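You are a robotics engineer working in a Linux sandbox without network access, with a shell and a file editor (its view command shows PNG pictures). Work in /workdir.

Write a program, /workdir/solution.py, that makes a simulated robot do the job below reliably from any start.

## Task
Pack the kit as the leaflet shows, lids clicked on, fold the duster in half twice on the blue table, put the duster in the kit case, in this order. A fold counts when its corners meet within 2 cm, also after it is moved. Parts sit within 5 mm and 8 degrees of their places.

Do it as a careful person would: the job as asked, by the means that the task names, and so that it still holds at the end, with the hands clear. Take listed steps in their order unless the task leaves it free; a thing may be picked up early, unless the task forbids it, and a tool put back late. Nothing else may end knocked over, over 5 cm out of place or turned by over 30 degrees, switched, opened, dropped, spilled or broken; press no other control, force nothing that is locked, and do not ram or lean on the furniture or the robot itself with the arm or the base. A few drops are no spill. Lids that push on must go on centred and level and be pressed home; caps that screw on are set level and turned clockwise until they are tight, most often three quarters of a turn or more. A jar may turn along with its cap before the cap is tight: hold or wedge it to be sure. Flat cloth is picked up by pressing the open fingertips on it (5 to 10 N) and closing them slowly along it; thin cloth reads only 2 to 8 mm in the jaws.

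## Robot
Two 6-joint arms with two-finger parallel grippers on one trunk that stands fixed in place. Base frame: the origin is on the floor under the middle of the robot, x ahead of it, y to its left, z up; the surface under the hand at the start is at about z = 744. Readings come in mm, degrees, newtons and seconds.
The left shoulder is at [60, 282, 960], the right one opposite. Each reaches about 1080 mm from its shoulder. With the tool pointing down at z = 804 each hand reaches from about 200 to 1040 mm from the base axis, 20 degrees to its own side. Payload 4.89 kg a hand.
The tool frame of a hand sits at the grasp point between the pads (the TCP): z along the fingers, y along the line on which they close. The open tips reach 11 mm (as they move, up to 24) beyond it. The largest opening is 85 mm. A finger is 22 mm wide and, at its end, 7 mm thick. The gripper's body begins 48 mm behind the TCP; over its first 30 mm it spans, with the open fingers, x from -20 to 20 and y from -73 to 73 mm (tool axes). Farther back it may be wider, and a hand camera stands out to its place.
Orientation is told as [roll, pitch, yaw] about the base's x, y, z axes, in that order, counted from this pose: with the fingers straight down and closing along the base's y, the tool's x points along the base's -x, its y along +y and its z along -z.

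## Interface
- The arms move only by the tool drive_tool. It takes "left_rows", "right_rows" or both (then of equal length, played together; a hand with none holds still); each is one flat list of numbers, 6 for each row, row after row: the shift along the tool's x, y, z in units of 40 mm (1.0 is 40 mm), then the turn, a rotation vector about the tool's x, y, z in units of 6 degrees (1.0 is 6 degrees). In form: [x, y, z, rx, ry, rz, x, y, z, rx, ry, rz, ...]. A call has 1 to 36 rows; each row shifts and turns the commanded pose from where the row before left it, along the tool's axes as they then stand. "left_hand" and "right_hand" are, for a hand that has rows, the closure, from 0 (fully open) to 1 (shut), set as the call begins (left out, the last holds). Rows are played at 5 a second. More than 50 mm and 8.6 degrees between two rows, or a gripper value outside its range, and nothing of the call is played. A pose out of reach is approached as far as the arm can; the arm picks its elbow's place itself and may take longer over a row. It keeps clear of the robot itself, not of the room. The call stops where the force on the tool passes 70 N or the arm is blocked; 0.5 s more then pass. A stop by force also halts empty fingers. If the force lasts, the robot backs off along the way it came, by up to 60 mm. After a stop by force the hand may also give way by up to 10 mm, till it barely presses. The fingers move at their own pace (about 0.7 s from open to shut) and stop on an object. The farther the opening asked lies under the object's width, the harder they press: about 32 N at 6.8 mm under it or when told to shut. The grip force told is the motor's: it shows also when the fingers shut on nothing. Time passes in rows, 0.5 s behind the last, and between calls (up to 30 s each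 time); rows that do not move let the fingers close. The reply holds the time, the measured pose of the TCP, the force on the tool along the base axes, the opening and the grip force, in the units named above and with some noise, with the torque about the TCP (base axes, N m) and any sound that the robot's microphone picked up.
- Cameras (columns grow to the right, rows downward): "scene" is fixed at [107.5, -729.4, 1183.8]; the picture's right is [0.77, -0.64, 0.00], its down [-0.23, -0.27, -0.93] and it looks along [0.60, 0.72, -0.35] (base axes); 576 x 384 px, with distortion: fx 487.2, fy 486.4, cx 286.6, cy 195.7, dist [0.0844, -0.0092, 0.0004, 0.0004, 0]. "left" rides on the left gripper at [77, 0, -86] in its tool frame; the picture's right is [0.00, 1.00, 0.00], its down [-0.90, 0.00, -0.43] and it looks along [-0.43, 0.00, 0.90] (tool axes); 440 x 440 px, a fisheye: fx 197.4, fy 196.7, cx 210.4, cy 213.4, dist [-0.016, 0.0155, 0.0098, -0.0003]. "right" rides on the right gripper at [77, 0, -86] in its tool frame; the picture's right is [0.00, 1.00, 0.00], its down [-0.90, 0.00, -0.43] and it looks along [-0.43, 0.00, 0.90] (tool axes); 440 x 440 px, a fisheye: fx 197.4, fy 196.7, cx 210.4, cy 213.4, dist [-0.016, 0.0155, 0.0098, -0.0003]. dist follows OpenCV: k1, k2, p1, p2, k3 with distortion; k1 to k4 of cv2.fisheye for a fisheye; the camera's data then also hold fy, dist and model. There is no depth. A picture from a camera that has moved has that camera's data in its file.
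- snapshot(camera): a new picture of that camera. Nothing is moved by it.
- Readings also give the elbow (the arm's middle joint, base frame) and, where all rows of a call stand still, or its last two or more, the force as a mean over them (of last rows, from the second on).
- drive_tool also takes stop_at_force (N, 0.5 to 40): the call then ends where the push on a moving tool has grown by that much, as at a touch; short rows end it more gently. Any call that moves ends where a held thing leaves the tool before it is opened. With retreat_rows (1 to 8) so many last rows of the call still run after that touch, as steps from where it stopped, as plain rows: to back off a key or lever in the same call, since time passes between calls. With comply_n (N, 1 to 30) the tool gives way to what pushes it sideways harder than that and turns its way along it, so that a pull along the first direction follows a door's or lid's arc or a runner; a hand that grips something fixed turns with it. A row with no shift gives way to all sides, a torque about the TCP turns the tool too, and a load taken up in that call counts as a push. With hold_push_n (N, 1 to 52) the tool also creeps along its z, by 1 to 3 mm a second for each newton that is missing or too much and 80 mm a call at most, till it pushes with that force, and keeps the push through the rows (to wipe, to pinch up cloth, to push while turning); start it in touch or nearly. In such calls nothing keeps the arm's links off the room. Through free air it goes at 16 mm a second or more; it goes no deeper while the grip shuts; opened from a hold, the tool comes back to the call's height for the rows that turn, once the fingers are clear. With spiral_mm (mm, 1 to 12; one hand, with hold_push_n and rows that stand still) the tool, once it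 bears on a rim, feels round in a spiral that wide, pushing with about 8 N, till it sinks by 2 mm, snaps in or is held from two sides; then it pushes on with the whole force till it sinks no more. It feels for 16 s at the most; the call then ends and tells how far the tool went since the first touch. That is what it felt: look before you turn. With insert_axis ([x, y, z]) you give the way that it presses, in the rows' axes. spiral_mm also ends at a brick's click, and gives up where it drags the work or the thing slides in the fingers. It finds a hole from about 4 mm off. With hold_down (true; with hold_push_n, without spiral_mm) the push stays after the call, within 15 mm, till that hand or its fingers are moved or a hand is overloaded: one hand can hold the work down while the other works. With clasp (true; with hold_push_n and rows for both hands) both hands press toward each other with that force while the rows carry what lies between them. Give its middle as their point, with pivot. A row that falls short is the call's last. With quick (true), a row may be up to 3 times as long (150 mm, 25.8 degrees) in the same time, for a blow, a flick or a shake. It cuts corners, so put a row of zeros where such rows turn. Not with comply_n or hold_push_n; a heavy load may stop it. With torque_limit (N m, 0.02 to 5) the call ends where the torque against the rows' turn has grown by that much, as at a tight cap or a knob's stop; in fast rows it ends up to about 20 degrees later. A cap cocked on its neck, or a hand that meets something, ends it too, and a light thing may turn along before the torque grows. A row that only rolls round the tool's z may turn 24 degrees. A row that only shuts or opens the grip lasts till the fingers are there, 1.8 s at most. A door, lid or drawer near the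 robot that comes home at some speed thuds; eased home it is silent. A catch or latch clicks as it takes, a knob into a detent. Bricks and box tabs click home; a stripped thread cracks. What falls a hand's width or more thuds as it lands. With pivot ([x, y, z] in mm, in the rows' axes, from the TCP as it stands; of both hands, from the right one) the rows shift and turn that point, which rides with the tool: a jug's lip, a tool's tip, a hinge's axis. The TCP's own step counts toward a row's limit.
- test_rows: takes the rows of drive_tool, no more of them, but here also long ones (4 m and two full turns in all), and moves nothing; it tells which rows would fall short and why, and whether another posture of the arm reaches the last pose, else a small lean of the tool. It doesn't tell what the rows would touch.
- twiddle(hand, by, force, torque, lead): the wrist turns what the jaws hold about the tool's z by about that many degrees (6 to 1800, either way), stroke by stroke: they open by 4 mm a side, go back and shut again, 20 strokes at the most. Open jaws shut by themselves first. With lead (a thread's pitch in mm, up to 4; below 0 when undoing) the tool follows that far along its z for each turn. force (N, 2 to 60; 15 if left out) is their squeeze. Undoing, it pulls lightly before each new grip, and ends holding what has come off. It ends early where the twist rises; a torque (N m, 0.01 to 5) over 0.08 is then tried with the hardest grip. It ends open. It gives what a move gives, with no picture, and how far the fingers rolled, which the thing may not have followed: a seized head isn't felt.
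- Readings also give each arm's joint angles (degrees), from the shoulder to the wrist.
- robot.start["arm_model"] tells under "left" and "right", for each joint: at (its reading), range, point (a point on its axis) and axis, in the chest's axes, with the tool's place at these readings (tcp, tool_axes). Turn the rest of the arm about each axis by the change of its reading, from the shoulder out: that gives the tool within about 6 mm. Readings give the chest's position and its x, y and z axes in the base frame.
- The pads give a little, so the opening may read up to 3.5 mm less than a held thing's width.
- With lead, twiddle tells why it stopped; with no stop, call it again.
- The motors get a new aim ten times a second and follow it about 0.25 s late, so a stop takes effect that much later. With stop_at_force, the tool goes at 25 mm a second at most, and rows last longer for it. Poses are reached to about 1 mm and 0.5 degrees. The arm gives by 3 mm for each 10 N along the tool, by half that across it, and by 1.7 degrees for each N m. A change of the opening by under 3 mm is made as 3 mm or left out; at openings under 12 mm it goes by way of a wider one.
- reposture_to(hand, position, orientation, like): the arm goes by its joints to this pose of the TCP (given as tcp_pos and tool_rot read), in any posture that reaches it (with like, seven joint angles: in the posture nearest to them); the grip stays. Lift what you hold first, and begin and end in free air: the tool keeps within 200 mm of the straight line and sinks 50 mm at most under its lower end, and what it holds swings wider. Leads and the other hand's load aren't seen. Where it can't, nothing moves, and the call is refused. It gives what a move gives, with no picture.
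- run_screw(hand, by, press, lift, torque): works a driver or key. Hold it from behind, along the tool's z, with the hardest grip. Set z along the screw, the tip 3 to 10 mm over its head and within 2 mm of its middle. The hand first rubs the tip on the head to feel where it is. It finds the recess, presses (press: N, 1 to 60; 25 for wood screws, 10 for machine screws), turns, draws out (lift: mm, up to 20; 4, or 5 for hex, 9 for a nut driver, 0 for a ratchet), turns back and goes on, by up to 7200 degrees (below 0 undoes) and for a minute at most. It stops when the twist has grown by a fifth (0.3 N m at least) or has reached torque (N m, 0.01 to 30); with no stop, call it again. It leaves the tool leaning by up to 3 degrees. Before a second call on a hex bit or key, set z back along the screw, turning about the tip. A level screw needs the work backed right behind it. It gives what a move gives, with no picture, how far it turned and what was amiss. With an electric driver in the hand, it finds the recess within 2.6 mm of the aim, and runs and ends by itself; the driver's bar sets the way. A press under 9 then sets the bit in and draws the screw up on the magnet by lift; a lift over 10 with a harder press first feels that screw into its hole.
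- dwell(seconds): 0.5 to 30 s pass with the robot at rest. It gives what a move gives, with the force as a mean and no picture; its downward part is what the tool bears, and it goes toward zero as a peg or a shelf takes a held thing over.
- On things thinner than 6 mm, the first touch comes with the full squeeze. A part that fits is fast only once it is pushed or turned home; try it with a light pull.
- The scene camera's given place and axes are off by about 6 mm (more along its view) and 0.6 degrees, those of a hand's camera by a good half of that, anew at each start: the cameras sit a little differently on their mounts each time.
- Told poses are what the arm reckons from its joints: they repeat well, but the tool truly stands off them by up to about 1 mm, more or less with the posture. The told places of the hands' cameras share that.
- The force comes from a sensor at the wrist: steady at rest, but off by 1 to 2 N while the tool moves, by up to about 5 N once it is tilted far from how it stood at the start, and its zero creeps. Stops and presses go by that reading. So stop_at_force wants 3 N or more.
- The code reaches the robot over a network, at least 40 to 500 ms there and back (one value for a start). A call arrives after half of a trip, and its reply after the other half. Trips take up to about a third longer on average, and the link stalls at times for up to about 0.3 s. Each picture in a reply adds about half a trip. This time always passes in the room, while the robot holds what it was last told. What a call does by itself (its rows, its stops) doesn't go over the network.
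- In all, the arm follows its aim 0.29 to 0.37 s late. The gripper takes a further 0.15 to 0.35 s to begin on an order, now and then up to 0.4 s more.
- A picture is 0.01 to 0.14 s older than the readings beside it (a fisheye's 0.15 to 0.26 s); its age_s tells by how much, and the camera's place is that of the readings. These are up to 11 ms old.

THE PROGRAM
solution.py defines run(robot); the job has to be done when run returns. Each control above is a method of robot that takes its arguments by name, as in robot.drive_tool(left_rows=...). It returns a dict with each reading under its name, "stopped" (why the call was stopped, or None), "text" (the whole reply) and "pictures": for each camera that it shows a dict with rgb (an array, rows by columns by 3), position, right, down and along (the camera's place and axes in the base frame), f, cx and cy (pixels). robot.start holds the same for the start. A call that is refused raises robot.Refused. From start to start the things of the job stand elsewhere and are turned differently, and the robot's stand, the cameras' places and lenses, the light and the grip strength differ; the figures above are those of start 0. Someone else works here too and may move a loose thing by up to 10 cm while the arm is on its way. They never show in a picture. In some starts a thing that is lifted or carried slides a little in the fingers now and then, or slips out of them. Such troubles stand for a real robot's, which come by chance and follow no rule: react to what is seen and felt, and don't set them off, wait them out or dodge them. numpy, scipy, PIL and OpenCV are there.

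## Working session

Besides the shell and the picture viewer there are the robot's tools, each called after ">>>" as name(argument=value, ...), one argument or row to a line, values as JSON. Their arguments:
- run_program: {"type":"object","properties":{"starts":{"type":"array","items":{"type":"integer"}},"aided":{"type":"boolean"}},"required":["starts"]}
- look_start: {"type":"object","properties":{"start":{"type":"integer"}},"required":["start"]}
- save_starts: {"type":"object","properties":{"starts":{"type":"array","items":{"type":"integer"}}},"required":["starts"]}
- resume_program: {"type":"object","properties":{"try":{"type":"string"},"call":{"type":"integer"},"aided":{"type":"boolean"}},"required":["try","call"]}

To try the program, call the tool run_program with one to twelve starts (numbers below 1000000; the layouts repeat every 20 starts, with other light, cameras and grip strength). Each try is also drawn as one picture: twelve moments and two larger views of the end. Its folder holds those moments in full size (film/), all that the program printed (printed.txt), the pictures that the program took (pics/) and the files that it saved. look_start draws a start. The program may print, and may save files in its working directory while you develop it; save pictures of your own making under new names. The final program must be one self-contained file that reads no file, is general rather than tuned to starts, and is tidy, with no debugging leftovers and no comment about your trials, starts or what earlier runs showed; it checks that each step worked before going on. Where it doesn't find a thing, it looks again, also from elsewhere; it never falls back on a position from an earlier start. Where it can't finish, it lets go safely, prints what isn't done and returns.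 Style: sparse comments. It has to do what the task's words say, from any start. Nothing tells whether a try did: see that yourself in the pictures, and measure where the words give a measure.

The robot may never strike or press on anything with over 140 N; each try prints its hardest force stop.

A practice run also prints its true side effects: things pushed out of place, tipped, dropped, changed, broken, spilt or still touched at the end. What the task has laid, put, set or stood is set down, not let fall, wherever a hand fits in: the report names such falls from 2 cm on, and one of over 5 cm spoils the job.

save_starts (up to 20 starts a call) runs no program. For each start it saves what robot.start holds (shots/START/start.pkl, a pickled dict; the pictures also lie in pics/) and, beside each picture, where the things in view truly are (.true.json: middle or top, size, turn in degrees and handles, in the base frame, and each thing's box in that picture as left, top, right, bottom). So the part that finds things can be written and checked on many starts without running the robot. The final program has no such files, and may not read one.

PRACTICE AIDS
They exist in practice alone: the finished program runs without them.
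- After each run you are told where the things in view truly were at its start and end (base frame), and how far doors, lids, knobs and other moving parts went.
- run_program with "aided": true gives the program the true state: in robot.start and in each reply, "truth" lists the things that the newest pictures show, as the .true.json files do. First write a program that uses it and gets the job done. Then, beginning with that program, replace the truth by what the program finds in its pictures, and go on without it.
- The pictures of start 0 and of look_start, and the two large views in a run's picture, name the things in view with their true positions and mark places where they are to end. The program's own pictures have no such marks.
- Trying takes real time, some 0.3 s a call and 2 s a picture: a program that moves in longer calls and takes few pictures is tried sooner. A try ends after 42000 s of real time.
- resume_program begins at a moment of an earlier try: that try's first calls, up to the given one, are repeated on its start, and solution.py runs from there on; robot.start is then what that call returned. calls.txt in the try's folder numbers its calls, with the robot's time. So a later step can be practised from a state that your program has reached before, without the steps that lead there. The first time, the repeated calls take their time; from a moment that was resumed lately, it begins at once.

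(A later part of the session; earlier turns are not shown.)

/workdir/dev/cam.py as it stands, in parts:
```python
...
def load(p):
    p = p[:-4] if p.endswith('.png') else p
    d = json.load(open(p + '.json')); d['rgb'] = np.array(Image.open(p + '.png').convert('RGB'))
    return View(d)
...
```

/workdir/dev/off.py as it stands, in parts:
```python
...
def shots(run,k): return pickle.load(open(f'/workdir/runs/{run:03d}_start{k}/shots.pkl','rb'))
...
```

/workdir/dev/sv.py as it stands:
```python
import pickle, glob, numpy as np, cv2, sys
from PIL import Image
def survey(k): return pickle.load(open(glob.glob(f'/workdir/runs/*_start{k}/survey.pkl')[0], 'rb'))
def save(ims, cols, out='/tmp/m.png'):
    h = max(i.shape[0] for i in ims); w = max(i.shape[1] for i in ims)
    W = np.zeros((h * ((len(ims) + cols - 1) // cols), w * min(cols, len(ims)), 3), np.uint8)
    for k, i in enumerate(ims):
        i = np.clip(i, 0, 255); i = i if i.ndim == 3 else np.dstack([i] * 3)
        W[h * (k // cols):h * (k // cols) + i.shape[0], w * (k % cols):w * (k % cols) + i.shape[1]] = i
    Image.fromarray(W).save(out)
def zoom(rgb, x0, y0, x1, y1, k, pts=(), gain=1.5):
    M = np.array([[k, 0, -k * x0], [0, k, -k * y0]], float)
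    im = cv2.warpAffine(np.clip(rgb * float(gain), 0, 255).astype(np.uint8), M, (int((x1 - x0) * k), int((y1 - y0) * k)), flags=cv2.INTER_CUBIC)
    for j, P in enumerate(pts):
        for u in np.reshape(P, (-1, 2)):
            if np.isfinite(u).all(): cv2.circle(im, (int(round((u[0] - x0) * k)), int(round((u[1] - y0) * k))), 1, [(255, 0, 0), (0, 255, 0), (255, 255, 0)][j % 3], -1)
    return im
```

>>> run_program(
  starts=[213,214,215,216,217,218,219,220,221,222,223,224],
  aided=true,
)

```text
start 213: the program ran to its end; ended at 1691 s after 643 calls; force stops 0; side effects: none; picture: runs/067_start213/film.png
truly, at the start (base frame, mm): kit case middle [697.0, -186.0, 757.0], turned -16.0 degrees; cleaner bottle middle [605.0, 537.0, 790.0], turned -17.0 degrees; suede brush middle [515.0, 393.0, 761.0], turned -120.0 degrees; brown cream jar middle [582.0, 606.0, 764.0], turned -148.0 degrees; black cream jar middle [580.0, 238.0, 764.0], turned -26.0 degrees; bottle cap middle [510.0, 133.0, 756.0], turned -77.0 degrees; brown jar lid middle [670.0, 192.0, 751.0], turned -172.0 degrees; black jar lid middle [493.0, 64.0, 751.0], turned -125.0 degrees; duster middle [752.0, 364.0, 769.0], its own corners [[684.0, 423.0, 751.0], [744.0, 366.0, 746.0], [701.0, 311.0, 762.0], [799.0, 465.0, 746.0]], 24% lying open; blue table top [764.0, 85.0, 745.0], turned -87.0 degrees; kit case top [685.0, -229.0, 749.0], turned -16.0 degrees
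truly, at the end (base frame, mm): kit case middle [698.0, -186.0, 757.0], turned -16.0 degrees; cleaner bottle middle [619.0, -29.0, 784.0], turned -170.0 degrees; suede brush middle [816.0, -123.0, 770.0], turned 164.0 degrees; brown cream jar middle [689.0, -87.0, 774.0], turned -106.0 degrees; black cream jar middle [754.0, -103.0, 774.0], turned -64.0 degrees; bottle cap middle [619.0, 9.0, 786.0], turned -179.0 degrees; brown jar lid middle [689.0, -87.0, 791.0], turned 136.0 degrees; black jar lid middle [754.0, -103.0, 791.0], turned 173.0 degrees; duster middle [647.0, 194.0, 747.0], its own corners [[801.0, 54.0, 746.0], [789.0, 348.0, 749.0], [497.0, 333.0, 753.0], [506.0, 44.0, 746.0]], 100% lying open; blue table top [764.0, 85.0, 745.0], turned -87.0 degrees; kit case top [686.0, -229.0, 749.0], turned -16.0 degrees; kit leaflet middle [999.0, -103.0, 889.0], turned -90.0 degrees
Not done: duster (the duster is not folded and in the case).

start 214: the program ran to its end; ended at 1400 s after 610 calls; force stops 0; side effects: none; picture: runs/067_start214/film.png
truly, at the start (base frame, mm): kit case middle [701.0, -441.0, 748.0], turned 106.0 degrees; cleaner bottle middle [572.0, 152.0, 782.0], turned 91.0 degrees; suede brush middle [468.0, 249.0, 752.0], turned -121.0 degrees; brown cream jar middle [578.0, -37.0, 756.0], turned -69.0 degrees; black cream jar middle [667.0, -61.0, 756.0], turned -167.0 degrees; bottle cap middle [607.0, 343.0, 747.0], turned -115.0 degrees; brown jar lid middle [587.0, -176.0, 742.0], turned 144.0 degrees; black jar lid middle [474.0, 27.0, 742.0], turned 68.0 degrees; duster middle [766.0, 168.0, 757.0], its own corners [[677.0, 182.0, 751.0], [719.0, 156.0, 737.0], [766.0, 93.0, 749.0], [795.0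, 255.0, 737.0]], 22% lying open; blue table top [768.0, -133.0, 736.0], turned -89.0 degrees; kit case top [744.0, -428.0, 740.0], turned 106.0 degrees
truly, at the end (base frame, mm): kit case middle [701.0, -441.0, 748.0], turned 106.0 degrees; cleaner bottle middle [635.0, -567.0, 792.0], turned -9.0 degrees; suede brush middle [580.0, -371.0, 762.0], turned -74.0 degrees; brown cream jar middle [618.0, -504.0, 765.0], turned -168.0 degrees; black cream jar middle [599.0, -437.0, 765.0], turned 99.0 degrees; bottle cap middle [635.0, -567.0, 832.0], turned 132.0 degrees; brown jar lid middle [618.0, -504.0, 783.0], turned 20.0 degrees; black jar lid middle [599.0, -437.0, 783.0], turned -22.0 degrees; duster middle [654.0, -16.0, 738.0], its own corners [[805.0, -158.0, 740.0], [797.0, 136.0, 738.0], [507.0, 125.0, 737.0], [520.0, -159.0, 743.0]], 100% lying open; blue table top [768.0, -133.0, 736.0], turned -89.0 degrees; kit case top [745.0, -428.0, 740.0], turned 106.0 degrees
Not done: duster (the duster is not folded and in the case).

start 215: the program ran to its end; ended at 1483 s after 653 calls; force stops 0; side effects: none; picture: runs/067_start215/film.png
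truly, at the start (base frame, mm): kit case middle [539.0, -520.0, 758.0], turned -109.0 degrees; cleaner bottle middle [655.0, 263.0, 796.0], turned 35.0 degrees; suede brush middle [486.0, 274.0, 763.0], turned 175.0 degrees; brown cream jar middle [429.0, -8.0, 767.0], turned 111.0 degrees; black cream jar middle [546.0, -156.0, 767.0], turned -8.0 degrees; bottle cap middle [478.0, 110.0, 758.0], turned 86.0 degrees; brown jar lid middle [525.0, -235.0, 752.0], turned -155.0 degrees; black jar lid middle [577.0, -65.0, 752.0], turned 174.0 degrees; duster middle [767.0, 90.0, 767.0], its own corners [[706.0, 166.0, 752.0], [763.0, 99.0, 746.0], [714.0, 52.0, 778.0], [832.0, 184.0, 746.0]], 27% lying open; blue table top [721.0, -182.0, 745.0], turned -96.0 degrees; kit case top [492.0, -504.0, 750.0], turned -109.0 degrees; kit leaflet middle [941.0, -451.0, 869.0], turned -98.0 degrees
truly, at the end (base frame, mm): kit case middle [542.0, -516.0, 758.0], turned -109.0 degrees; cleaner bottle middle [681.0, -446.0, 807.0], turned 83.0 degrees; suede brush middle [607.0, -652.0, 774.0], turned 71.0 degrees; brown cream jar middle [658.0, -510.0, 778.0], turned -15.0 degrees; black cream jar middle [632.0, -584.0, 778.0], turned -141.0 degrees; bottle cap middle [681.0, -446.0, 850.0], turned 43.0 degrees; brown jar lid middle [658.0, -510.0, 797.0], turned 89.0 degrees; black jar lid middle [632.0, -584.0, 797.0], turned 42.0 degrees; duster middle [501.0, -500.0, 753.0], its own corners [[544.0, -587.0, 750.0], [541.0, -590.0, 754.0], [539.0, -589.0, 758.0], [540.0, -587.0, 759.0]], 27% lying open; blue table top [721.0, -182.0, 745.0], turned -96.0 degrees; kit case top [496.0, -499.0, 750.0], turned -109.0 degrees
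Done: the kit is packed and the folded duster lies in the case.

start 216: the program ran to its end; ended at 1593 s after 682 calls; force stops 0; side effects: none; picture: runs/067_start216/film.png
truly, at the start (base frame, mm): kit case middle [657.0, -190.0, 751.0], turned 9.0 degrees; cleaner bottle middle [452.0, 490.0, 785.0], turned -8.0 degrees; suede brush middle [571.0, 188.0, 755.0], turned -33.0 degrees; brown cream jar middle [445.0, -46.0, 759.0], turned 169.0 degrees; black cream jar middle [422.0, 344.0, 759.0], turned -11.0 degrees; bottle cap middle [527.0, 298.0, 751.0], turned -2.0 degrees; brown jar lid middle [449.0, 203.0, 745.0], turned -71.0 degrees; black jar lid middle [557.0, 50.0, 745.0], turned 149.0 degrees; duster middle [728.0, 293.0, 760.0], its own corners [[661.0, 368.0, 746.0], [715.0, 307.0, 740.0], [681.0, 241.0, 771.0], [804.0, 386.0, 740.0]], 29% lying open; blue table top [740.0, 9.0, 739.0], turned -86.0 degrees; kit case top [663.0, -235.0, 743.0], turned 9.0 degrees; kit leaflet middle [964.0, -181.0, 871.0], turned -93.0 degrees
truly, at the end (base frame, mm): kit case middle [657.0, -190.0, 751.0], turned 9.0 degrees; cleaner bottle middle [542.0, -110.0, 795.0], turned -49.0 degrees; suede brush middle [739.0, -79.0, 765.0], turned 8.0 degrees; brown cream jar middle [605.0, -100.0, 769.0], turned 169.0 degrees; black cream jar middle [673.0, -89.0, 769.0], turned -24.0 degrees; bottle cap middle [542.0, -110.0, 835.0], turned -59.0 degrees; brown jar lid middle [605.0, -100.0, 787.0], turned -109.0 degrees; black jar lid middle [673.0, -89.0, 787.0], turned 125.0 degrees; duster middle [525.0, 159.0, 742.0], its own corners [[468.0, 5.0, 740.0], [447.0, 301.0, 740.0], [445.0, 302.0, 748.0], [467.0, 8.0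, 747.0]], 53% lying open; blue table top [740.0, 9.0, 739.0], turned -86.0 degrees; kit case top [663.0, -235.0, 743.0], turned 9.0 degrees; kit leaflet middle [964.0, -181.0, 871.0], turned -93.0 degrees
Not done: duster (the duster is not folded and in the case).

start 217: the program ran to its end; ended at 1503 s after 648 calls; force stops 0; side effects: none; picture: runs/067_start217/film.png
truly, at the start (base frame, mm): kit case middle [768.0, -219.0, 744.0], turned 99.0 degrees; cleaner bottle middle [592.0, 349.0, 780.0], turned 148.0 degrees; suede brush middle [632.0, 505.0, 749.0], turned -55.0 degrees; brown cream jar middle [642.0, 7.0, 752.0], turned -16.0 degrees; black cream jar middle [680.0, 161.0, 752.0], turned -81.0 degrees; bottle cap middle [675.0, 390.0, 744.0], turned -51.0 degrees; brown jar lid middle [817.0, 79.0, 738.0], turned 176.0 degrees; black jar lid middle [865.0, -9.0, 738.0], turned -125.0 degrees; duster middle [879.0, 311.0, 754.0], its own corners [[813.0, 385.0, 744.0], [859.0, 303.0, 733.0], [829.0, 276.0, 752.0], [944.0, 406.0, 733.0]], 25% lying open; blue table top [877.0, 33.0, 732.0], turned -85.0 degrees; kit case top [814.0, -212.0, 736.0], turned 99.0 degrees
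truly, at the end (base frame, mm): kit case middle [769.0, -219.0, 744.0], turned 99.0 degrees; cleaner bottle middle [688.0, -339.0, 790.0], turned 37.0 degrees; suede brush middle [654.0, -133.0, 759.0], turned 99.0 degrees; brown cream jar middle [678.0, -275.0, 763.0], turned -104.0 degrees; black cream jar middle [665.0, -202.0, 763.0], turned 164.0 degrees; bottle cap middle [688.0, -339.0, 831.0], turned -169.0 degrees; brown jar lid middle [678.0, -275.0, 781.0], turned 82.0 degrees; black jar lid middle [665.0, -202.0, 781.0], turned 76.0 degrees; duster middle [708.0, 102.0, 736.0], its own corners [[872.0, -20.0, 733.0], [802.0, 224.0, 743.0], [571.0, 229.0, 733.0], [595.0, -48.0, 742.0]], 92% lying open; blue table top [877.0, 33.0, 732.0], turned -85.0 degrees; kit case top [815.0, -212.0, 736.0], turned 99.0 degrees
Not done: duster (the duster is not folded and in the case).

start 218: the program ran to its end; ended at 1604 s after 714 calls; force stops 0; side effects: none; picture: runs/067_start218/film.png
truly, at the start (base frame, mm): kit case middle [776.0, -159.0, 747.0], turned 126.0 degrees; cleaner bottle middle [650.0, 249.0, 782.0], turned 166.0 degrees; suede brush middle [879.0, 456.0, 751.0], turned -130.0 degrees; brown cream jar middle [613.0, 383.0, 755.0], turned -104.0 degrees; black cream jar middle [768.0, 122.0, 755.0], turned 20.0 degrees; bottle cap middle [527.0, 336.0, 746.0], turned -172.0 degrees; brown jar lid middle [683.0, 562.0, 741.0], turned -135.0 degrees; black jar lid middle [609.0, 140.0, 741.0], turned -33.0 degrees; duster middle [903.0, 324.0, 755.0], its own corners [[828.0, 403.0, 755.0], [890.0, 330.0, 736.0], [850.0, 279.0, 766.0], [973.0, 420.0, 737.0]], 28% lying open; blue table top [880.0, 35.0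, 735.0], turned -87.0 degrees; kit case top [813.0, -132.0, 739.0], turned 126.0 degrees
truly, at the end (base frame, mm): kit case middle [776.0, -158.0, 747.0], turned 126.0 degrees; cleaner bottle middle [758.0, -298.0, 792.0], turned 95.0 degrees; suede brush middle [637.0, -134.0, 761.0], turned -53.0 degrees; brown cream jar middle [721.0, -247.0, 765.0], turned 178.0 degrees; black cream jar middle [678.0, -189.0, 765.0], turned -45.0 degrees; bottle cap middle [758.0, -298.0, 832.0], turned 83.0 degrees; brown jar lid middle [721.0, -247.0, 783.0], turned 135.0 degrees; black jar lid middle [678.0, -189.0, 783.0], turned -122.0 degrees; duster middle [619.0, 219.0, 742.0], its own corners [[520.0, 246.0, 736.0], [521.0, 240.0, 736.0], [531.0, 171.0, 737.0], [534.0, 160.0, 736.0]], 29% lying open; blue table top [880.0, 35.0, 735.0], turned -87.0 degrees; kit case top [813.0, -131.0, 739.0], turned 126.0 degrees; kit leaflet middle [1111.0, -109.0, 871.0], turned -93.0 degrees
Not done: duster (the duster is not folded and in the case).

start 219: the program ran to its end; ended at 1179 s after 551 calls; force stops 0; side effects: none; picture: runs/067_start219/film.png
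truly, at the start (base frame, mm): kit case middle [756.0, -327.0, 743.0], turned 78.0 degrees; cleaner bottle middle [516.0, 277.0, 777.0], turned -144.0 degrees; suede brush middle [764.0, -107.0, 748.0], turned 48.0 degrees; brown cream jar middle [528.0, -94.0, 751.0], turned 71.0 degrees; black cream jar middle [617.0, 314.0, 751.0], turned 75.0 degrees; bottle cap middle [590.0, 83.0, 743.0], turned 4.0 degrees; brown jar lid middle [616.0, 182.0, 738.0], turned -65.0 degrees; black jar lid middle [649.0, -77.0, 738.0], turned -163.0 degrees; duster middle [799.0, 224.0, 753.0], its own corners [[707.0, 264.0, 737.0], [763.0, 203.0, 736.0], [773.0, 169.0, 752.0], [883.0, 326.0, 733.0]], 26% lying open; blue table top [820.0, -118.0, 732.0], turned -88.0 degrees; kit case top [799.0, -336.0, 736.0], turned 78.0 degrees
truly, at the end (base frame, mm): kit case middle [756.0, -327.0, 743.0], turned 78.0 degrees; cleaner bottle middle [643.0, -404.0, 787.0], turned -114.0 degrees; suede brush middle [685.0, -211.0, 757.0], turned 78.0 degrees; brown cream jar middle [657.0, -342.0, 761.0], turned 128.0 degrees; black cream jar middle [670.0, -275.0, 761.0], turned 146.0 degrees; bottle cap middle [643.0, -404.0, 826.0], turned 54.0 degrees; brown jar lid middle [657.0, -342.0, 778.0], turned -24.0 degrees; black jar lid middle [670.0, -275.0, 778.0], turned -104.0 degrees; duster middle [798.0, -337.0, 740.0], its own corners [[741.0, -259.0, 737.0], [747.0, -256.0, 745.0], [747.0, -253.0, 739.0], [749.0, -253.0, 737.0]], 27% lying open; blue table top [820.0, -118.0, 732.0], turned -88.0 degrees; kit case top [799.0, -336.0, 736.0], turned 78.0 degrees
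Done: the kit is packed and the folded duster lies in the case.

start 220: the program ran to its end; ended at 1458 s after 635 calls; force stops 0; side effects: none; picture: runs/067_start220/film.png
truly, at the start (base frame, mm): kit case middle [675.0, -247.0, 755.0], turned -24.0 degrees; cleaner bottle middle [567.0, 92.0, 788.0], turned -39.0 degrees; suede brush middle [522.0, 364.0, 760.0], turned -90.0 degrees; brown cream jar middle [545.0, 181.0, 763.0], turned 136.0 degrees; black cream jar middle [627.0, -17.0, 763.0], turned -140.0 degrees; bottle cap middle [759.0, 98.0, 755.0], turned -77.0 degrees; brown jar lid middle [510.0, 271.0, 750.0], turned 9.0 degrees; black jar lid middle [748.0, 8.0, 750.0], turned -51.0 degrees; duster middle [761.0, 336.0, 765.0], its own corners [[684.0, 399.0, 749.0], [746.0, 334.0, 745.0], [716.0, 282.0, 745.0], [852.0, 423.0, 745.0]], 28% lying open; blue table top [781.0, -2.0, 744.0], turned -87.0 degrees; kit case top [657.0, -286.0, 748.0], turned -24.0 degrees
truly, at the end (base frame, mm): kit case middle [675.0, -247.0, 755.0], turned -24.0 degrees; cleaner bottle middle [625.0, -122.0, 797.0], turned -98.0 degrees; suede brush middle [798.0, -202.0, 769.0], turned -25.0 degrees; brown cream jar middle [680.0, -147.0, 772.0], turned 180.0 degrees; black cream jar middle [741.0, -175.0, 772.0], turned -123.0 degrees; bottle cap middle [625.0, -122.0, 835.0], turned -128.0 degrees; brown jar lid middle [680.0, -147.0, 789.0], turned -71.0 degrees; black jar lid middle [741.0, -175.0, 789.0], turned -107.0 degrees; duster middle [612.0, 108.0, 751.0], its own corners [[740.0, 141.0, 756.0], [479.0, 205.0, 745.0], [597.0, 0.0, 759.0], [763.0, 130.0, 745.0]], 54% lying open; blue table top [781.0, -2.0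, 744.0], turned -87.0 degrees; kit case top [658.0, -285.0, 748.0], turned -24.0 degrees
Not done: duster (the duster is not folded and in the case).

start 221: the program ran to its end; ended at 1468 s after 629 calls; force stops 0; side effects: none; picture: runs/067_start221/film.png
truly, at the start (base frame, mm): kit case middle [505.0, -304.0, 755.0], turned -7.0 degrees; cleaner bottle middle [279.0, 344.0, 792.0], turned -115.0 degrees; suede brush middle [378.0, 441.0, 760.0], turned 18.0 degrees; brown cream jar middle [420.0, 230.0, 764.0], turned 57.0 degrees; black cream jar middle [583.0, 37.0, 764.0], turned -106.0 degrees; bottle cap middle [406.0, 552.0, 755.0], turned -115.0 degrees; brown jar lid middle [310.0, -22.0, 749.0], turned 93.0 degrees; black jar lid middle [431.0, -18.0, 749.0], turned 61.0 degrees; duster middle [544.0, 387.0, 764.0], its own corners [[471.0, 454.0, 746.0], [528.0, 376.0, 743.0], [500.0, 349.0, 780.0], [600.0, 489.0, 743.0]], 28% lying open; blue table top [592.0, 63.0, 743.0], turned -93.0 degrees; kit case top [499.0, -352.0, 747.0], turned -7.0 degrees; kit leaflet middle [813.0, -101.0, 869.0], turned -89.0 degrees
truly, at the end (base frame, mm): kit case middle [505.0, -303.0, 755.0], turned -7.0 degrees; cleaner bottle middle [409.0, -184.0, 803.0], turned -163.0 degrees; suede brush middle [624.0, -213.0, 770.0], turned -8.0 degrees; brown cream jar middle [478.0, -194.0, 774.0], turned 12.0 degrees; black cream jar middle [553.0, -203.0, 774.0], turned -125.0 degrees; bottle cap middle [409.0, -184.0, 845.0], turned 171.0 degrees; brown jar lid middle [478.0, -194.0, 793.0], turned 45.0 degrees; black jar lid middle [553.0, -203.0, 793.0], turned 21.0 degrees; duster middle [498.0, 75.0, 744.0], its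 own corners [[345.0, -67.0, 743.0], [634.0, -75.0, 746.0], [652.0, 216.0, 743.0], [361.0, 225.0, 743.0]], 98% lying open; blue table top [592.0, 63.0, 743.0], turned -93.0 degrees; kit case top [498.0, -351.0, 747.0], turned -7.0 degrees; kit leaflet middle [813.0, -101.0, 869.0], turned -89.0 degrees
Not done: duster (the duster is not folded and in the case).

start 222: the program ran to its end; ended at 1451 s after 640 calls; force stops 0; side effects: none; picture: runs/067_start222/film.png
truly, at the start (base frame, mm): kit case middle [712.0, -408.0, 745.0], turned 97.0 degrees; cleaner bottle middle [577.0, 204.0, 778.0], turned 85.0 degrees; suede brush middle [664.0, 18.0, 749.0], turned -102.0 degrees; brown cream jar middle [645.0, -102.0, 752.0], turned 31.0 degrees; black cream jar middle [737.0, -158.0, 752.0], turned -174.0 degrees; bottle cap middle [537.0, 11.0, 744.0], turned 10.0 degrees; brown jar lid middle [645.0, -200.0, 739.0], turned 91.0 degrees; black jar lid middle [503.0, -232.0, 739.0], turned 75.0 degrees; duster middle [845.0, 79.0, 753.0], its own corners [[785.0, 152.0, 737.0], [833.0, 68.0, 734.0], [784.0, 50.0, 745.0], [906.0, 167.0, 734.0]], 23% lying open; blue table top [825.0, -175.0, 733.0], turned -94.0 degrees; kit case top [756.0, -402.0, 737.0], turned 97.0 degrees; kit leaflet middle [997.0, -394.0, 864.0], turned -93.0 degrees
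truly, at the end (base frame, mm): kit case middle [714.0, -408.0, 745.0], turned 97.0 degrees; cleaner bottle middle [632.0, -519.0, 788.0], turned -38.0 degrees; suede brush middle [606.0, -323.0, 759.0], turned -83.0 degrees; brown cream jar middle [625.0, -458.0, 762.0], turned -55.0 degrees; black cream jar middle [614.0, -388.0, 762.0], turned 105.0 degrees; bottle cap middle [632.0, -519.0, 828.0], turned -110.0 degrees; brown jar lid middle [625.0, -458.0, 780.0], turned -4.0 degrees; black jar lid middle [614.0, -388.0, 780.0], turned -21.0 degrees; duster middle [741.0, -9.0, 735.0], its own corners [[604.0, 143.0, 734.0], [596.0, -142.0, 744.0], [880.0, -164.0, 734.0], [894.0, 129.0, 734.0]], 100% lying open; blue table top [825.0, -175.0, 733.0], turned -94.0 degrees; kit case top [758.0, -402.0, 737.0], turned 97.0 degrees; kit leaflet middle [997.0, -394.0, 864.0], turned -93.0 degrees
Not done: duster (the duster is not folded and in the case).

start 223: the program ran to its end; ended at 1672 s after 672 calls; force stops 0; side effects: none; picture: runs/067_start223/film.png
truly, at the start (base frame, mm): kit case middle [630.0, -339.0, 753.0], turned 95.0 degrees; cleaner bottle middle [429.0, 44.0, 789.0], turned -155.0 degrees; suede brush middle [381.0, 329.0, 758.0], turned 108.0 degrees; brown cream jar middle [456.0, -87.0, 761.0], turned -97.0 degrees; black cream jar middle [603.0, 330.0, 761.0], turned 163.0 degrees; bottle cap middle [402.0, 228.0, 753.0], turned 24.0 degrees; brown jar lid middle [618.0, 1.0, 747.0], turned 149.0 degrees; black jar lid middle [674.0, -97.0, 747.0], turned 130.0 degrees; duster middle [660.0, 234.0, 761.0], its own corners [[582.0, 294.0, 747.0], [650.0, 224.0, 742.0], [615.0, 183.0, 764.0], [696.0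, 334.0, 742.0]], 26% lying open; blue table top [680.0, -60.0, 741.0], turned -86.0 degrees; kit case top [677.0, -336.0, 745.0], turned 95.0 degrees; kit leaflet middle [927.0, -169.0, 868.0], turned -86.0 degrees
truly, at the end (base frame, mm): kit case middle [634.0, -341.0, 753.0], turned 95.0 degrees; cleaner bottle middle [543.0, -454.0, 799.0], turned 82.0 degrees; suede brush middle [526.0, -247.0, 768.0], turned 95.0 degrees; brown cream jar middle [538.0, -390.0, 771.0], turned 174.0 degrees; black cream jar middle [530.0, -317.0, 771.0], turned 111.0 degrees; bottle cap middle [543.0, -454.0, 840.0], turned -112.0 degrees; brown jar lid middle [538.0, -390.0, 790.0], turned 37.0 degrees; black jar lid middle [530.0, -317.0, 790.0], turned 59.0 degrees; duster middle [578.0, 1.0, 743.0], its own corners [[443.0, -160.0, 742.0], [426.0, 126.0, 752.0], [712.0, 161.0, 742.0], [736.0, -132.0, 742.0]], 100% lying open; blue table top [680.0, -60.0, 741.0], turned -86.0 degrees; kit case top [680.0, -338.0, 745.0], turned 95.0 degrees; kit leaflet middle [927.0, -169.0, 868.0], turned -86.0 degrees
Not done: duster (the duster is not folded and in the case).

start 224: the program ran to its end; ended at 1483 s after 593 calls; force stops 0; side effects: none; picture: runs/067_start224/film.png
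truly, at the start (base frame, mm): kit case middle [803.0, -214.0, 752.0], turned -158.0 degrees; cleaner bottle middle [645.0, 476.0, 788.0], turned 167.0 degrees; suede brush middle [594.0, 182.0, 757.0], turned -117.0 degrees; brown cream jar middle [841.0, 65.0, 760.0], turned -145.0 degrees; black cream jar middle [601.0, 4.0, 760.0], turned -58.0 degrees; bottle cap middle [648.0, 271.0, 752.0], turned 152.0 degrees; brown jar lid middle [715.0, 41.0, 746.0], turned -133.0 degrees; black jar lid middle [720.0, 459.0, 746.0], turned -165.0 degrees; duster middle [897.0, 207.0, 759.0], its own corners [[814.0, 250.0, 747.0], [884.0, 214.0, 741.0], [859.0, 152.0, 761.0], [931.0, 322.0, 741.0]], 26% lying open; blue table top [917.0, -38.0, 740.0], turned -84.0 degrees; kit case top [785.0, -171.0, 744.0], turned -158.0 degrees
truly, at the end (base frame, mm): kit case middle [804.0, -215.0, 752.0], turned -158.0 degrees; cleaner bottle middle [941.0, -269.0, 798.0], turned 145.0 degrees; suede brush middle [747.0, -345.0, 767.0], turned -158.0 degrees; brown cream jar middle [880.0, -294.0, 770.0], turned 151.0 degrees; black cream jar middle [813.0, -322.0, 770.0], turned -58.0 degrees; bottle cap middle [941.0, -269.0, 840.0], turned 146.0 degrees; brown jar lid middle [880.0, -294.0, 789.0], turned -137.0 degrees; black jar lid middle [813.0, -322.0, 789.0], turned -34.0 degrees; duster middle [783.0, -168.0, 747.0], its own corners [[691.0, -140.0, 745.0], [693.0, -129.0, 749.0], [694.0, -130.0, 757.0], [703.0, -145.0, 760.0]], 27% lying open; blue table top [917.0, -38.0, 740.0], turned -84.0 degrees; kit case top [786.0, -171.0, 744.0], turned -158.0 degrees
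Done: the kit is packed and the folded duster lies in the case.
```

```bash
cd /workdir; for k in $(seq 213 224); do echo "== $k: $(grep -E '^(TUMBLE|TROUBLE|LOST|FACE)' runs/067_start$k/log.txt | grep -v duster | grep -v 'FACE.* 0 0$' | sed -E 's/^FACE ([a-z ]+) ([0-9.-]+) /\1:\2>/; s/^TUMBLE /T-/; s/^TROUBLE [a-z]+ (jar |lid )?/!/; s/^LOST.*true tilt ([0-9.]+) foot ([0-9.-]+).*/lost(\1,\2)/; s/stopped in.*left the tool.*/SLIP/; s/the .* is not where it was/moved/' | sed -E 's/black /k/; s/brown /b/; s/\.0$//' | uniq | tr '\n' ' ' | cut -c1-500)"; done; grep -l leant runs/067_*/log.txt; cat dev/cs.py; python3 dev/cs.py 67
```

```text
== 213: T-brush brush:85>90 T-brush brush:178>180 brush:85>90 !SLIP lost(0,-0.16) 
== 214: !the klid does not go in lost(0,1.07) T-blid blid:180>180 
== 215: T-cap cap:87>0 !the cap does not go in lost(87,-5.37) cap:87>90 !a hand did not get where it was sent lost(87,-5.37) cap:87>90 !a hand did not get where it was sent lost(87,-5.37) cap:87>90 cap:180>180 cap:87>90 cap:88>90 
== 216: !SLIP lost(0,0.64) T-kjar !SLIP lost(0,0.64) !SLIP lost(0,0.64) !moved lost(0,0.64) 
== 217: !moved lost(0,1.52) T-brush brush:85>90 T-brush brush:180>180 brush:85>90 
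== 218: T-blid blid:180>180 
== 219: T-cap cap:87>90 
== 220: !moved lost(0,-0.45) !SLIP lost(0,-0.45) T-kjar kjar:90>90 
== 221: T-brush brush:85>90 T-brush brush:180>180 brush:85>90 !the fingers met something at the brush lost(85,-1.5) brush:85>90 
== 222: !moved lost(0,1.09) T-blid blid:180>180 
== 223: T-cap cap:87>90 cap:178>180 cap:87>90 !the cap does not go in lost(0,0.67) !the cap does not go in lost(0,0.67) 
== 224: T-kjar !the fingers met something at the kjar lost(0,1.77) 
"""cs.py RUN [starts]: compact cloth story"""
import sys,glob,re
run=int(sys.argv[1]); ks=sys.argv[2:] or sorted((d.split('start')[-1] for d in glob.glob(f'/workdir/runs/{run:03d}_start*')),key=int)
nums=lambda l:[[round(float(x)) for x in g.replace(',',' ').split()] for g in re.findall(r'\[([^\[\]]*?)\]',l)]
for k in ks:
    out=[]; fol=False
    for l in open(f'/workdir/runs/{run:03d}_start{k}/log.txt'):
        w=l.split()
        if not w: continue
        d=sorted(int(x) for x in re.findall(r'\d\d:(\d+)',l)); gap=d and (d[-1] if d[-1]<190 else d[1])
        if w[0]=='SHEET': out.append('|%s'%w[1]+(' <%s>'%gap if fol else ' %d'%(int(w[3])/860)))
        elif w[0]=='PLAN': out.append(w[1][:2]); fol=w[1] in('fold','stow')
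        elif w[0]=='WIDTH' and fol: out.append('w'+re.search(r'\[(.*?)\]',l)[1].replace(' ',''))
        elif w[0]=='FLAT': out.append('F('+' '.join(a+str(max(n)) for a,n in zip('rmzo',nums(l)))+')')
        elif w[0]=='HANG': out.append('s%d'%float(w[2]) if w[1]=='span' else w[1][0]+'%s'%gap)
        elif w[0]=='LIFT': out.append('L'+w[1])
        elif w[0]=='TROUBLE': out.append('!!'+' '.join(w[2:])[:30]+'!!')
    print(k,*out)
213 !!stopped in row 5 (right hand):!! |0 24 dr |1 50 sp s202 |2 60 sp s-186 |3 83 sp s268 |4 100 F(r7 m4 z6 o3) fo w2.3,2.7 h8 |5 <7> fo Lwalk a7 p7 a7 p7 w3.4,5.3 h13 |6 <14> |7 <14> st w4.9 c11 u10 l11 |8 <13> !!DONE!! |9 <13> dr |10 51 sp s155 |11 66 sp s-252 |12 91 sp s256 |13 100 F(r12 m14 z5 o22) |14 100 F(r9 m13 z5 o22) sp s-252 |15 100 F(r6 m13 z6 o21) |16 101 F(r6 m12 z6 o21) sp s256 |17 97 sp s261
214 !!lid the black lid does not go !! |0 21 dr |1 36 sp s140 |2 61 sp s216 |3 93 sp s260 |4 100 F(r9 m9 z8 o11) |5 101 F(r10 m5 z7 o6) fo w2.3,2.3 h17 |6 <6> fo Lwalk a5 p9 a8 p15 a14 !!<run_path>.Slip: stopped in ro!! |7 <125> dr |8 35 sp s110 |9 48 sp s-260 |10 99 F(r27 m23 z21 o27) |11 100 F(r23 m19 z20 o26) sp s257 |12 100 F(r24 m18 z18 o20) |13 100 F(r18 m12 z11 o15) sp s260 |14 101 F(r18 m12 z11 o13) |15 101 F(r16 m12 z9 o13) sp s255 |16 99 sp s259 |17 101 F(r18 m13 z9 o13)
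215 !!the cap does not go in!! !!a hand did not get where it wa!! !!a hand did not get where it wa!! |0 27 dr |1 56 sp s107 |2 58 sp s181 |3 72 sp s253 |4 100 F(r4 m6 z3 o4) fo w2.9,2.3 h17 |5 <6> fo Lwalk a6 p6 a6 p5 w6.0,4.4 h27 |6 <15> |7 <17> st w3.9 c15 u14 l9 |8 <11> !!DONE!! |9 <11> dr |10 60 sp s103 |11 72 sp s254 |12 101 F(r1 m7 z2 o6) fo w2.3,2.3 h8 |13 <7> fo Lwalk a6 p6 a6 p5 w3.1,4.4 h17 |14 <15> |15 <15> st w4.4 c16 u15 l9 |16 <9>
216 !!jar stopped in row 4 (right ha!! !!jar stopped in row 6 (right ha!! !!stopped in row 7 (right hand):!! !!the brush is not where it was!! |0 29 dr |1 41 sp s130 |2 53 sp !!the fingers missed the duster!! |3 50 dr |4 54 sp s237 |5 100 F(r6 m8 z8 o5) fo w2.4,2.4 h20 |6 <12> fo Lwalk a12 p13 a15 p18 a17 p31 a30 p35 w2.0,3.6 h102 |7 <154> dr |8 26 sp s119 |9 28 sp s-195 |10 50 dr |11 31 sp s105 |12 32 sp s101 |13 58 dr |14 49 sp s113 |15 65 sp s261 |16 101 F(r9 m4 z12 o5) |17 100 F(r9 m4 z12 o5) fo w2.4,2.4 h17
217 !!lid the brown lid is not where!! |0 25 dr |1 48 sp s94 |2 45 sp s258 |3 47 dr |4 24 sp !!<run_path>.Slip: stopped in ro!! |5 17 dr |6 27 sp s238 |7 34 sp s-254 |8 53 dr !!the fingers missed the duster!! |9 53 sp s237 |10 97 F(r10 m19 z14 o31) |11 95 F(r7 m7 z13 o21) fo w2.5,2.5 h32 |12 <8> dr |13 35 sp s171 |14 43 sp s-146 |15 43 dr |16 47 sp s184 |17 68 sp s-183
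218 |0 28 dr |1 49 sp s131 |2 47 sp s173 |3 57 dr |4 43 sp s152 |5 67 sp s248 |6 99 F(r12 m15 z12 o17) |7 101 F(r10 m13 z11 o16) sp s253 |8 101 F(r4 m10 z11 o12) |9 101 F(r3 m10 z11 o14) fo w2.4,2.4 h34 |10 <13> fo Lwalk a11 p13 a13 p18 a18 p19 a18 p22 w1.9,2.4 h182 |11 <91> dr |12 53 sp s159 |13 89 sp s-252 |14 98 F(r10 m13 z10 o13) |15 97 sp s253 |16 100 F(r4 m5 z9 o5) fo w2.7,2.4 h9 |17 <6> fo Lwalk a6 p6 a7 p12 a12 p19 w3.5,2.4 h81
219 |0 25 dr |1 41 sp s253 |2 50 sp s-252 |3 37 dr |4 49 sp s140 |5 64 sp s240 |6 71 sp s-261 |7 92 sp s259 |8 98 sp s262 |9 95 sp s242 |10 100 F(r8 m4 z8 o6) |11 100 F(r8 m4 z7 o7) fo w2.3,2.3 h9 |12 <7> fo Lwalk a7 p6 a7 p6 w3.1,4.4 h16 |13 <14> |14 <14> st w4.8 c15 u14 l12 |15 <10>
220 !!jar the black jar is not where!! !!jar stopped in row 32 (right h!! |0 27 dr |1 49 sp s192 |2 69 sp s232 |3 89 sp s259 |4 100 F(r2 m6 z3 o5) fo w2.3,2.3 h16 |5 <7> fo Lwalk a7 p7 a7 p7 w5.9,4.0 h26 |6 <9> |7 <8> st w4.0 c9 u9 l5 |8 <6> !!DONE!! |9 <6> dr |10 42 sp s-241 |11 46 sp s253 |12 53 dr |13 33 sp s253 |14 41 sp s-102 |15 53 dr |16 43 sp s208 |17 49 sp s-110
221 !!the fingers met something at t!! |0 27 dr |1 49 sp s153 |2 56 sp s172 |3 68 sp s260 |4 101 F(r4 m3 z6 o3) fo w2.4,2.4 h12 |5 <8> fo Lwalk a8 p7 a8 p8 w3.7,6.5 h20 |6 <15> |7 <15> st w4.4 c13 u13 l14 |8 <17> !!DONE!! |9 <17> dr |10 42 sp s113 |11 36 sp s-253 |12 54 dr |13 58 sp !!the fingers missed the duster!! |14 60 sp s218 |15 98 F(r3 m20 z6 o40) |16 99 F(r2 m21 z3 o43) sp s252 |17 99 F(r11 m7 z4 o4)
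222 !!lid the black lid is not where!! |0 23 dr |1 54 sp s253 |2 80 sp s-179 |3 79 sp s259 |4 101 F(r1 m4 z3 o4) fo w2.3,2.3 h7 |5 <4> fo Lwalk a4 p4 a4 p3 w3.2,4.0 h20 |6 <8> |7 <8> st w4.0 c7 u7 l5 |8 <13> !!DONE!! |9 <13> dr |10 36 sp s-252 |11 47 sp s259 |12 101 F(r8 m12 z12 o16) |13 101 F(r9 m5 z10 o5) fo w2.9,2.3 h13 |14 <12> fo Lwalk a12 p12 a12 p12 a11 p17 a17 p18 w2.3,2.0 h77 |15 <149> dr |16 60 sp s93 |17 71 sp s263
223 !!the cap does not go in!! !!the cap does not go in!! |0 26 dr |1 68 sp s172 |2 87 sp s-261 |3 100 F(r12 m5 z10 o2) |4 100 F(r11 m5 z10 o3) fo w2.8,2.4 h35 |5 <6> fo Lwalk a5 p5 a5 p4 w5.2,3.8 h20 |6 <13> |7 <15> st w3.8 c16 u16 l12 |8 <10> !!DONE!! |9 <10> dr |10 42 sp s251 |11 58 sp s-184 |12 62 sp s260 |13 94 sp s233 |14 90 sp s256 |15 81 sp s204 |16 82 sp s-214 |17 84 sp s261
224 !!jar the fingers met something !! |0 25 dr |1 49 sp s225 |2 85 sp s259 |3 99 F(r1 m7 z3 o7) fo w2.4,2.4 h9 |4 <5> fo Lwalk a6 p6 a5 p6 w3.6,6.0 h25 |5 <8> |6 <18> st w6.5 c20 u19 l19 |7 <12> !!DONE!! |8 <12> dr |9 45 sp s108 |10 56 sp s-167 |11 75 sp s258 |12 98 F(r10 m8 z12 o8) |13 100 F(r9 m8 z12 o8) fo w2.4,2.4 h17 |14 <17> fo Lwalk a17 p17 a16 p27 w4.8,4.3 h29 |15 <23> |16 <24> st w4.1 c16 u15 l15 |17 <21>
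```

```bash
cd /workdir; python3 - <<'EOF'
import pickle
SH=pickle.load(open('runs/067_start213/shots.pkl','rb')); last=None
for i,s in enumerate(SH):
    t=s['T'].get('cleaner bottle'); c=s['T']['kit case']; k=(t and (tuple(round(x/3) for x in t['centre']),t['tilt']))
    if k!=last: print(i,s['tag'],t and t['centre'],t and t['tilt'],c['centre'],c['yaw']); last=k; j=i
L=open('runs/067_start213/log.txt').read().split('\n'); n=[i for i,l in enumerate(L) if l.startswith('  #%d '%j)][0]
for l in L[n-22:n+3]: print(l[:210])
EOF
```

```text
0  [605.0, 537.0, 790.0] 0 [697.0, -186.0, 757.0] -16.0
46 pick [484.0, 311.0, 790.0] 0 [698.0, -186.0, 757.0] -16.0
48 put [626.0, -70.0, 887.0] 0 [698.0, -186.0, 757.0] -16.0
49 pick [628.0, -69.0, 799.0] 0 [698.0, -186.0, 757.0] -16.0
78 sheet [619.0, -29.0, 784.0] 88 [698.0, -186.0, 757.0] -16.0
SHEET 9 True 22124 [[175, -343, 9], [180, -343, 17], [178, -353, 8], [174, -347, 8]] 10:9 20:10 21:13 30:4 31:11 32:7 0.27
SHAPE 0 [149.01 147.91 147.18 152.33] [1.01 1.   1.01 1.  ] [5.49 3.34 3.89 5.46] [150.36 153.52] 293.41
PLAN draw [ 632.62 -264.55  767.99  -61.78    0.      0.  ] 
    1132.3 left_hand=0.51 right_han=0.51 l [428.9, 777.4, 989.7] [-0.3, 0.1, 0.1] F[-0.1, 1.1, -0.2] w42.6 r [632.5, -263.9, 923.4] [0.1, 0.1, -61.9] F[-0.1, 1.2, 0.4] w41.4
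    1134.8 r [632.4, -264.6, 805.8] [-0.1, -0.3, -61.9] F[-0.2, 0.8, 0.3] w41.4
    1138.8 stop_at_f=3.00 r [632.6, -265.0, 775.7] [-0.2, -0.3, -61.9] F[0.0, 0.9, 1.6] w42.2 stopped in row 15 (right hand): the force on the tool changed by as much as was asked; the commanded pose now 
    1140.6 hold_push=7.16 r [632.6, -265.0, 775.2] [-0.2, -0.3, -61.9] F[-0.5, 0.9, 6.7] w42.2
    1142.5 hold_push=7.16 r [632.7, -265.0, 775.2] [-0.2, -0.3, -61.9] F[-0.9, 0.9, 7.6] w42.2
    1149.3 hold_push=7.16 right_han=1.00 r [633.2, -264.9, 777.2] [-0.4, 0.0, -61.8] F[-1.1, 0.6, 7.2] w5.3
    1151.6 r [632.5, -265.1, 788.9] [-0.4, 0.1, -61.9] F[-0.2, 1.0, -0.3] w2.3
    1159.8 r [542.5, 411.8, 1164.5] [27.4, -22.7, -2.2] F[0.9, -0.2, -0.6] w2.3
    1161.1 r [542.5, 411.7, 1164.5] [27.4, -22.7, -2.2] F[1.3, -0.1, -0.7] w2.3
    1168.0 r [576.6, 68.9, 787.1] [0.1, 0.2, 3.4] F[0.1, 1.2, 0.0] w2.3
    1169.6 r [575.3, 68.2, 785.3] [0.1, 0.2, 3.4] F[-0.1, 1.3, 0.0] w2.3
    1172.3 stop_at_f=3.00 r [575.3, 68.3, 771.3] [0.1, 0.2, 3.4] F[-0.2, 0.6, 1.4] w2.3 stopped in row 9 (right hand): the force on the tool changed by as much as was asked; the commanded pose now l
    1174.1 hold_push=4.15 r [575.4, 68.4, 771.2] [0.1, 0.2, 3.4] F[-0.8, 0.2, 3.0] w2.3
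    1175.9 hold_push=4.15 right_han=0.84 r [575.5, 68.6, 771.1] [-0.3, -0.1, 3.4] F[-0.7, 0.5, 5.0] w14.4
    1178.0 hold_push=4.15 right_han=0.67 r [575.4, 69.0, 770.5] [0.1, 0.1, 3.4] F[-0.4, 1.6, 4.1] w28.1
    1180.0 hold_push=4.15 right_han=0.51 r [575.2, 68.4, 768.9] [0.0, 0.1, 3.4] F[-0.2, 0.7, 4.7] w42.6
    1181.9 r [575.0, 68.2, 797.3] [0.1, 0.1, 3.4] F[-0.4, 0.8, -0.4] w42.2
    1183.5 r [574.6, 67.7, 920.2] [0.1, 0.1, 3.4] F[-0.1, 1.1, -0.3] w42.2
    1185.8 left_hand=0.00 right_han=0.00 l [491.2, 675.1, 989.7] [0.0, 0.1, 0.2] F[-0.1, 1.4, -1.2] w84.7 r [620.8, 236.5, 1008.6] [-0.4, -0.1, 2.9] F[-0.4, 0.8, 0.0] w85.1
  #78 right
SHEET 10 True 44153 [[130, 169, 1], [167, -35, 4], [266, 196, 4], [148, 292, 1]] 10:206 20:138 21:250 30:124 31:327 32:151 0.52
SHAPE 0 [177.89 304.67 231.43 289.87] [0.27 0.09 0.49 0.78] [ 3.2  66.12 76.67  6.91] [207.54 318.64] 293.41
```

```bash
cd /workdir; for d in runs/067_*; do echo -n "${d:14}: "; grep -E '^(HANG pinched|SHAPE 2|SHEET|LIFT)' $d/log.txt | awk '/^LIFT/{f=1;printf "| "} /^HANG pinched/{printf "%s ",$3} /^SHEET/{if(f){m=0;for(i=1;i<=NF;i++) if($i~/^[0-9][0-9]:/){v=substr($i,4)+0; if(v>m)m=v}; printf "=> %d ",m; f=0}}'; echo; done; cat dev/pin.py; for a in 214/6 216/6 218/10 218/17 222/14 224/14 222/5 220/5 213/5; do grep -h -A1 "^SHEET ${a#*/} " runs/067_start${a%/*}/log.txt | cut -c1-150; done
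```

```text
213: | 5.3 5.3 => 14 
214: | 1.9 1.9 => 125 
215: | 3.6 4.4 => 15 | 3.9 4.4 => 15 
216: | 2.0 2.4 2.4 3.6 => 265 
217: 
218: | 1.9 1.9 2.4 2.4 => 198 | 4.3 2.4 2.4 
219: | 3.6 4.4 => 14 
220: | 4.0 4.0 => 9 
221: | 4.1 6.5 => 15 
222: | 3.6 4.0 => 8 | 2.0 2.0 2.3 2.0 => 149 
223: | 3.5 3.8 => 13 
224: | 7.2 6.0 => 8 | 3.6 4.3 => 23 
"""pin.py RUN/START/SHEET.. : right camera at the arch and the pinch"""
import sys,pickle,cv2,numpy as np,re
from sv import save
ims=[]
for a in sys.argv[1:]:
    r,k,n=a.split('/'); d='/workdir/runs/%03d_start%s'%(int(r),k); L=open(d+'/log.txt').read().split('\n'); SH=pickle.load(open(d+'/shots.pkl','rb'))
    i=next(i for i,l in enumerate(L) if l.startswith('SHEET %s '%n))
    for j in range(i+1,len(L)):
        if L[j].startswith('SHEET'): break
        if L[j].startswith('HANG'):
            s=SH[int(L[j-1].split()[0][1:])]; p=s['pic']; cx,cy=int(p['cx']),int(p['cy'])
            im=np.asarray(p['rgb'],np.uint8)[cy-45:cy+75,cx-70:cx+70]; im=cv2.resize(im,None,fx=2.2,fy=2.2,interpolation=cv2.INTER_CUBIC)
            cv2.putText(im,a+' '+L[j].split()[1],(2,14),0,.5,(255,255,255)); ims.append(im)
save(ims,6)
SHEET 6 True 44157 [[87, 270, 2], [88, 266, 6], [88, -29, 8], [88, -23, 7]] 10:5 20:299 21:295 30:293 31:289 32:6 0.5
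SHAPE 1 [147.22 300.45 146.97 300.33] [1.   1.01 1.   1.01] [3.18 3.08 0.98 3.7 ] [149.48 302.52] 295.93
SHEET 6 True 42916 [[88, 19, 12], [88, 22, 2], [91, 315, 2], [101, 309, 6]] 10:10 20:295 21:292 30:290 31:287 32:12 0.51
SHAPE 1 [146.62 297.01 142.03 297.64] [1.01 1.01 1.01 1.  ] [1.44 2.14 0.59 4.07] [148.95 301.17] 294.65
SHEET 10 True 44168 [[41, 17, 9], [41, 29, 2], [41, 320, 2], [40, 313, 4]] 10:13 20:302 21:291 30:295 31:284 32:7 0.5
SHAPE 1 [146.66 300.73 146.59 303.16] [1.01 1.01 1.01 1.01] [4.36 3.48 4.52 4.65] [150.29 305.6 ] 296.34
SHEET 17 True 44043 [[37, 19, 2], [37, 313, 2], [38, 315, 6], [42, 22, 4]] 10:294 20:296 21:4 30:6 31:290 32:292 0.51
SHAPE 1 [147.67 298.52 147.13 300.04] [1.01 1.01 1.   1.01] [3.52 1.98 2.52 4.77] [150.07 302.3 ] 294.53
SHEET 14 True 44555 [[90, 11, 13], [89, 16, 2], [86, 309, 2], [87, 305, 4]] 10:12 20:298 21:293 30:294 31:289 32:4 0.52
SHAPE 1 [147.21 301.5  148.55 301.19] [1.01 1.01 1.01 1.01] [0.54 2.41 0.52 3.54] [150.87 304.62] 295.97
SHEET 14 True 44036 [[66, 45, 4], [69, 46, 3], [60, 343, 3], [68, 333, 14]] 10:3 20:297 21:297 30:287 31:287 32:17 0.5
SHAPE 1 [147.63 298.81 147.23 299.84] [1.02 1.01 1.01 1.02] [4.08 5.88 1.34 5.15] [150.88 302.84] 293.7
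SHEET 5 True 44047 [[86, 13, 2], [87, 309, 2], [91, 312, 3], [88, 15, 4]] 10:296 20:299 21:4 30:3 31:294 32:296 0.51
SHAPE 1 [147.43 298.   147.14 300.71] [1.01 1.01 1.03 1.01] [2.77 1.18 2.21 4.63] [150.48 303.75] 295.72
SHEET 5 True 43934 [[86, 0, 1], [89, 298, 1], [89, 297, 4], [89, 7, 3]] 10:297 20:296 21:3 30:7 31:290 32:289 0.53
SHAPE 1 [146.55 298.85 148.12 298.25] [1.   1.01 1.01 1.01] [2.87 2.31 2.25 3.85] [150.17 301.63] 294.73
SHEET 5 True 43662 [[73, 269, 1], [76, 267, 8], [74, -28, 2], [73, -27, 1]] 10:7 20:297 21:295 30:296 31:294 32:2 0.53
SHAPE 1 [147.98 296.9  146.74 296.35] [1.01 1.   1.01 1.01] [3.63 1.91 1.95 3.04] [151.13 299.2 ] 293.41
```

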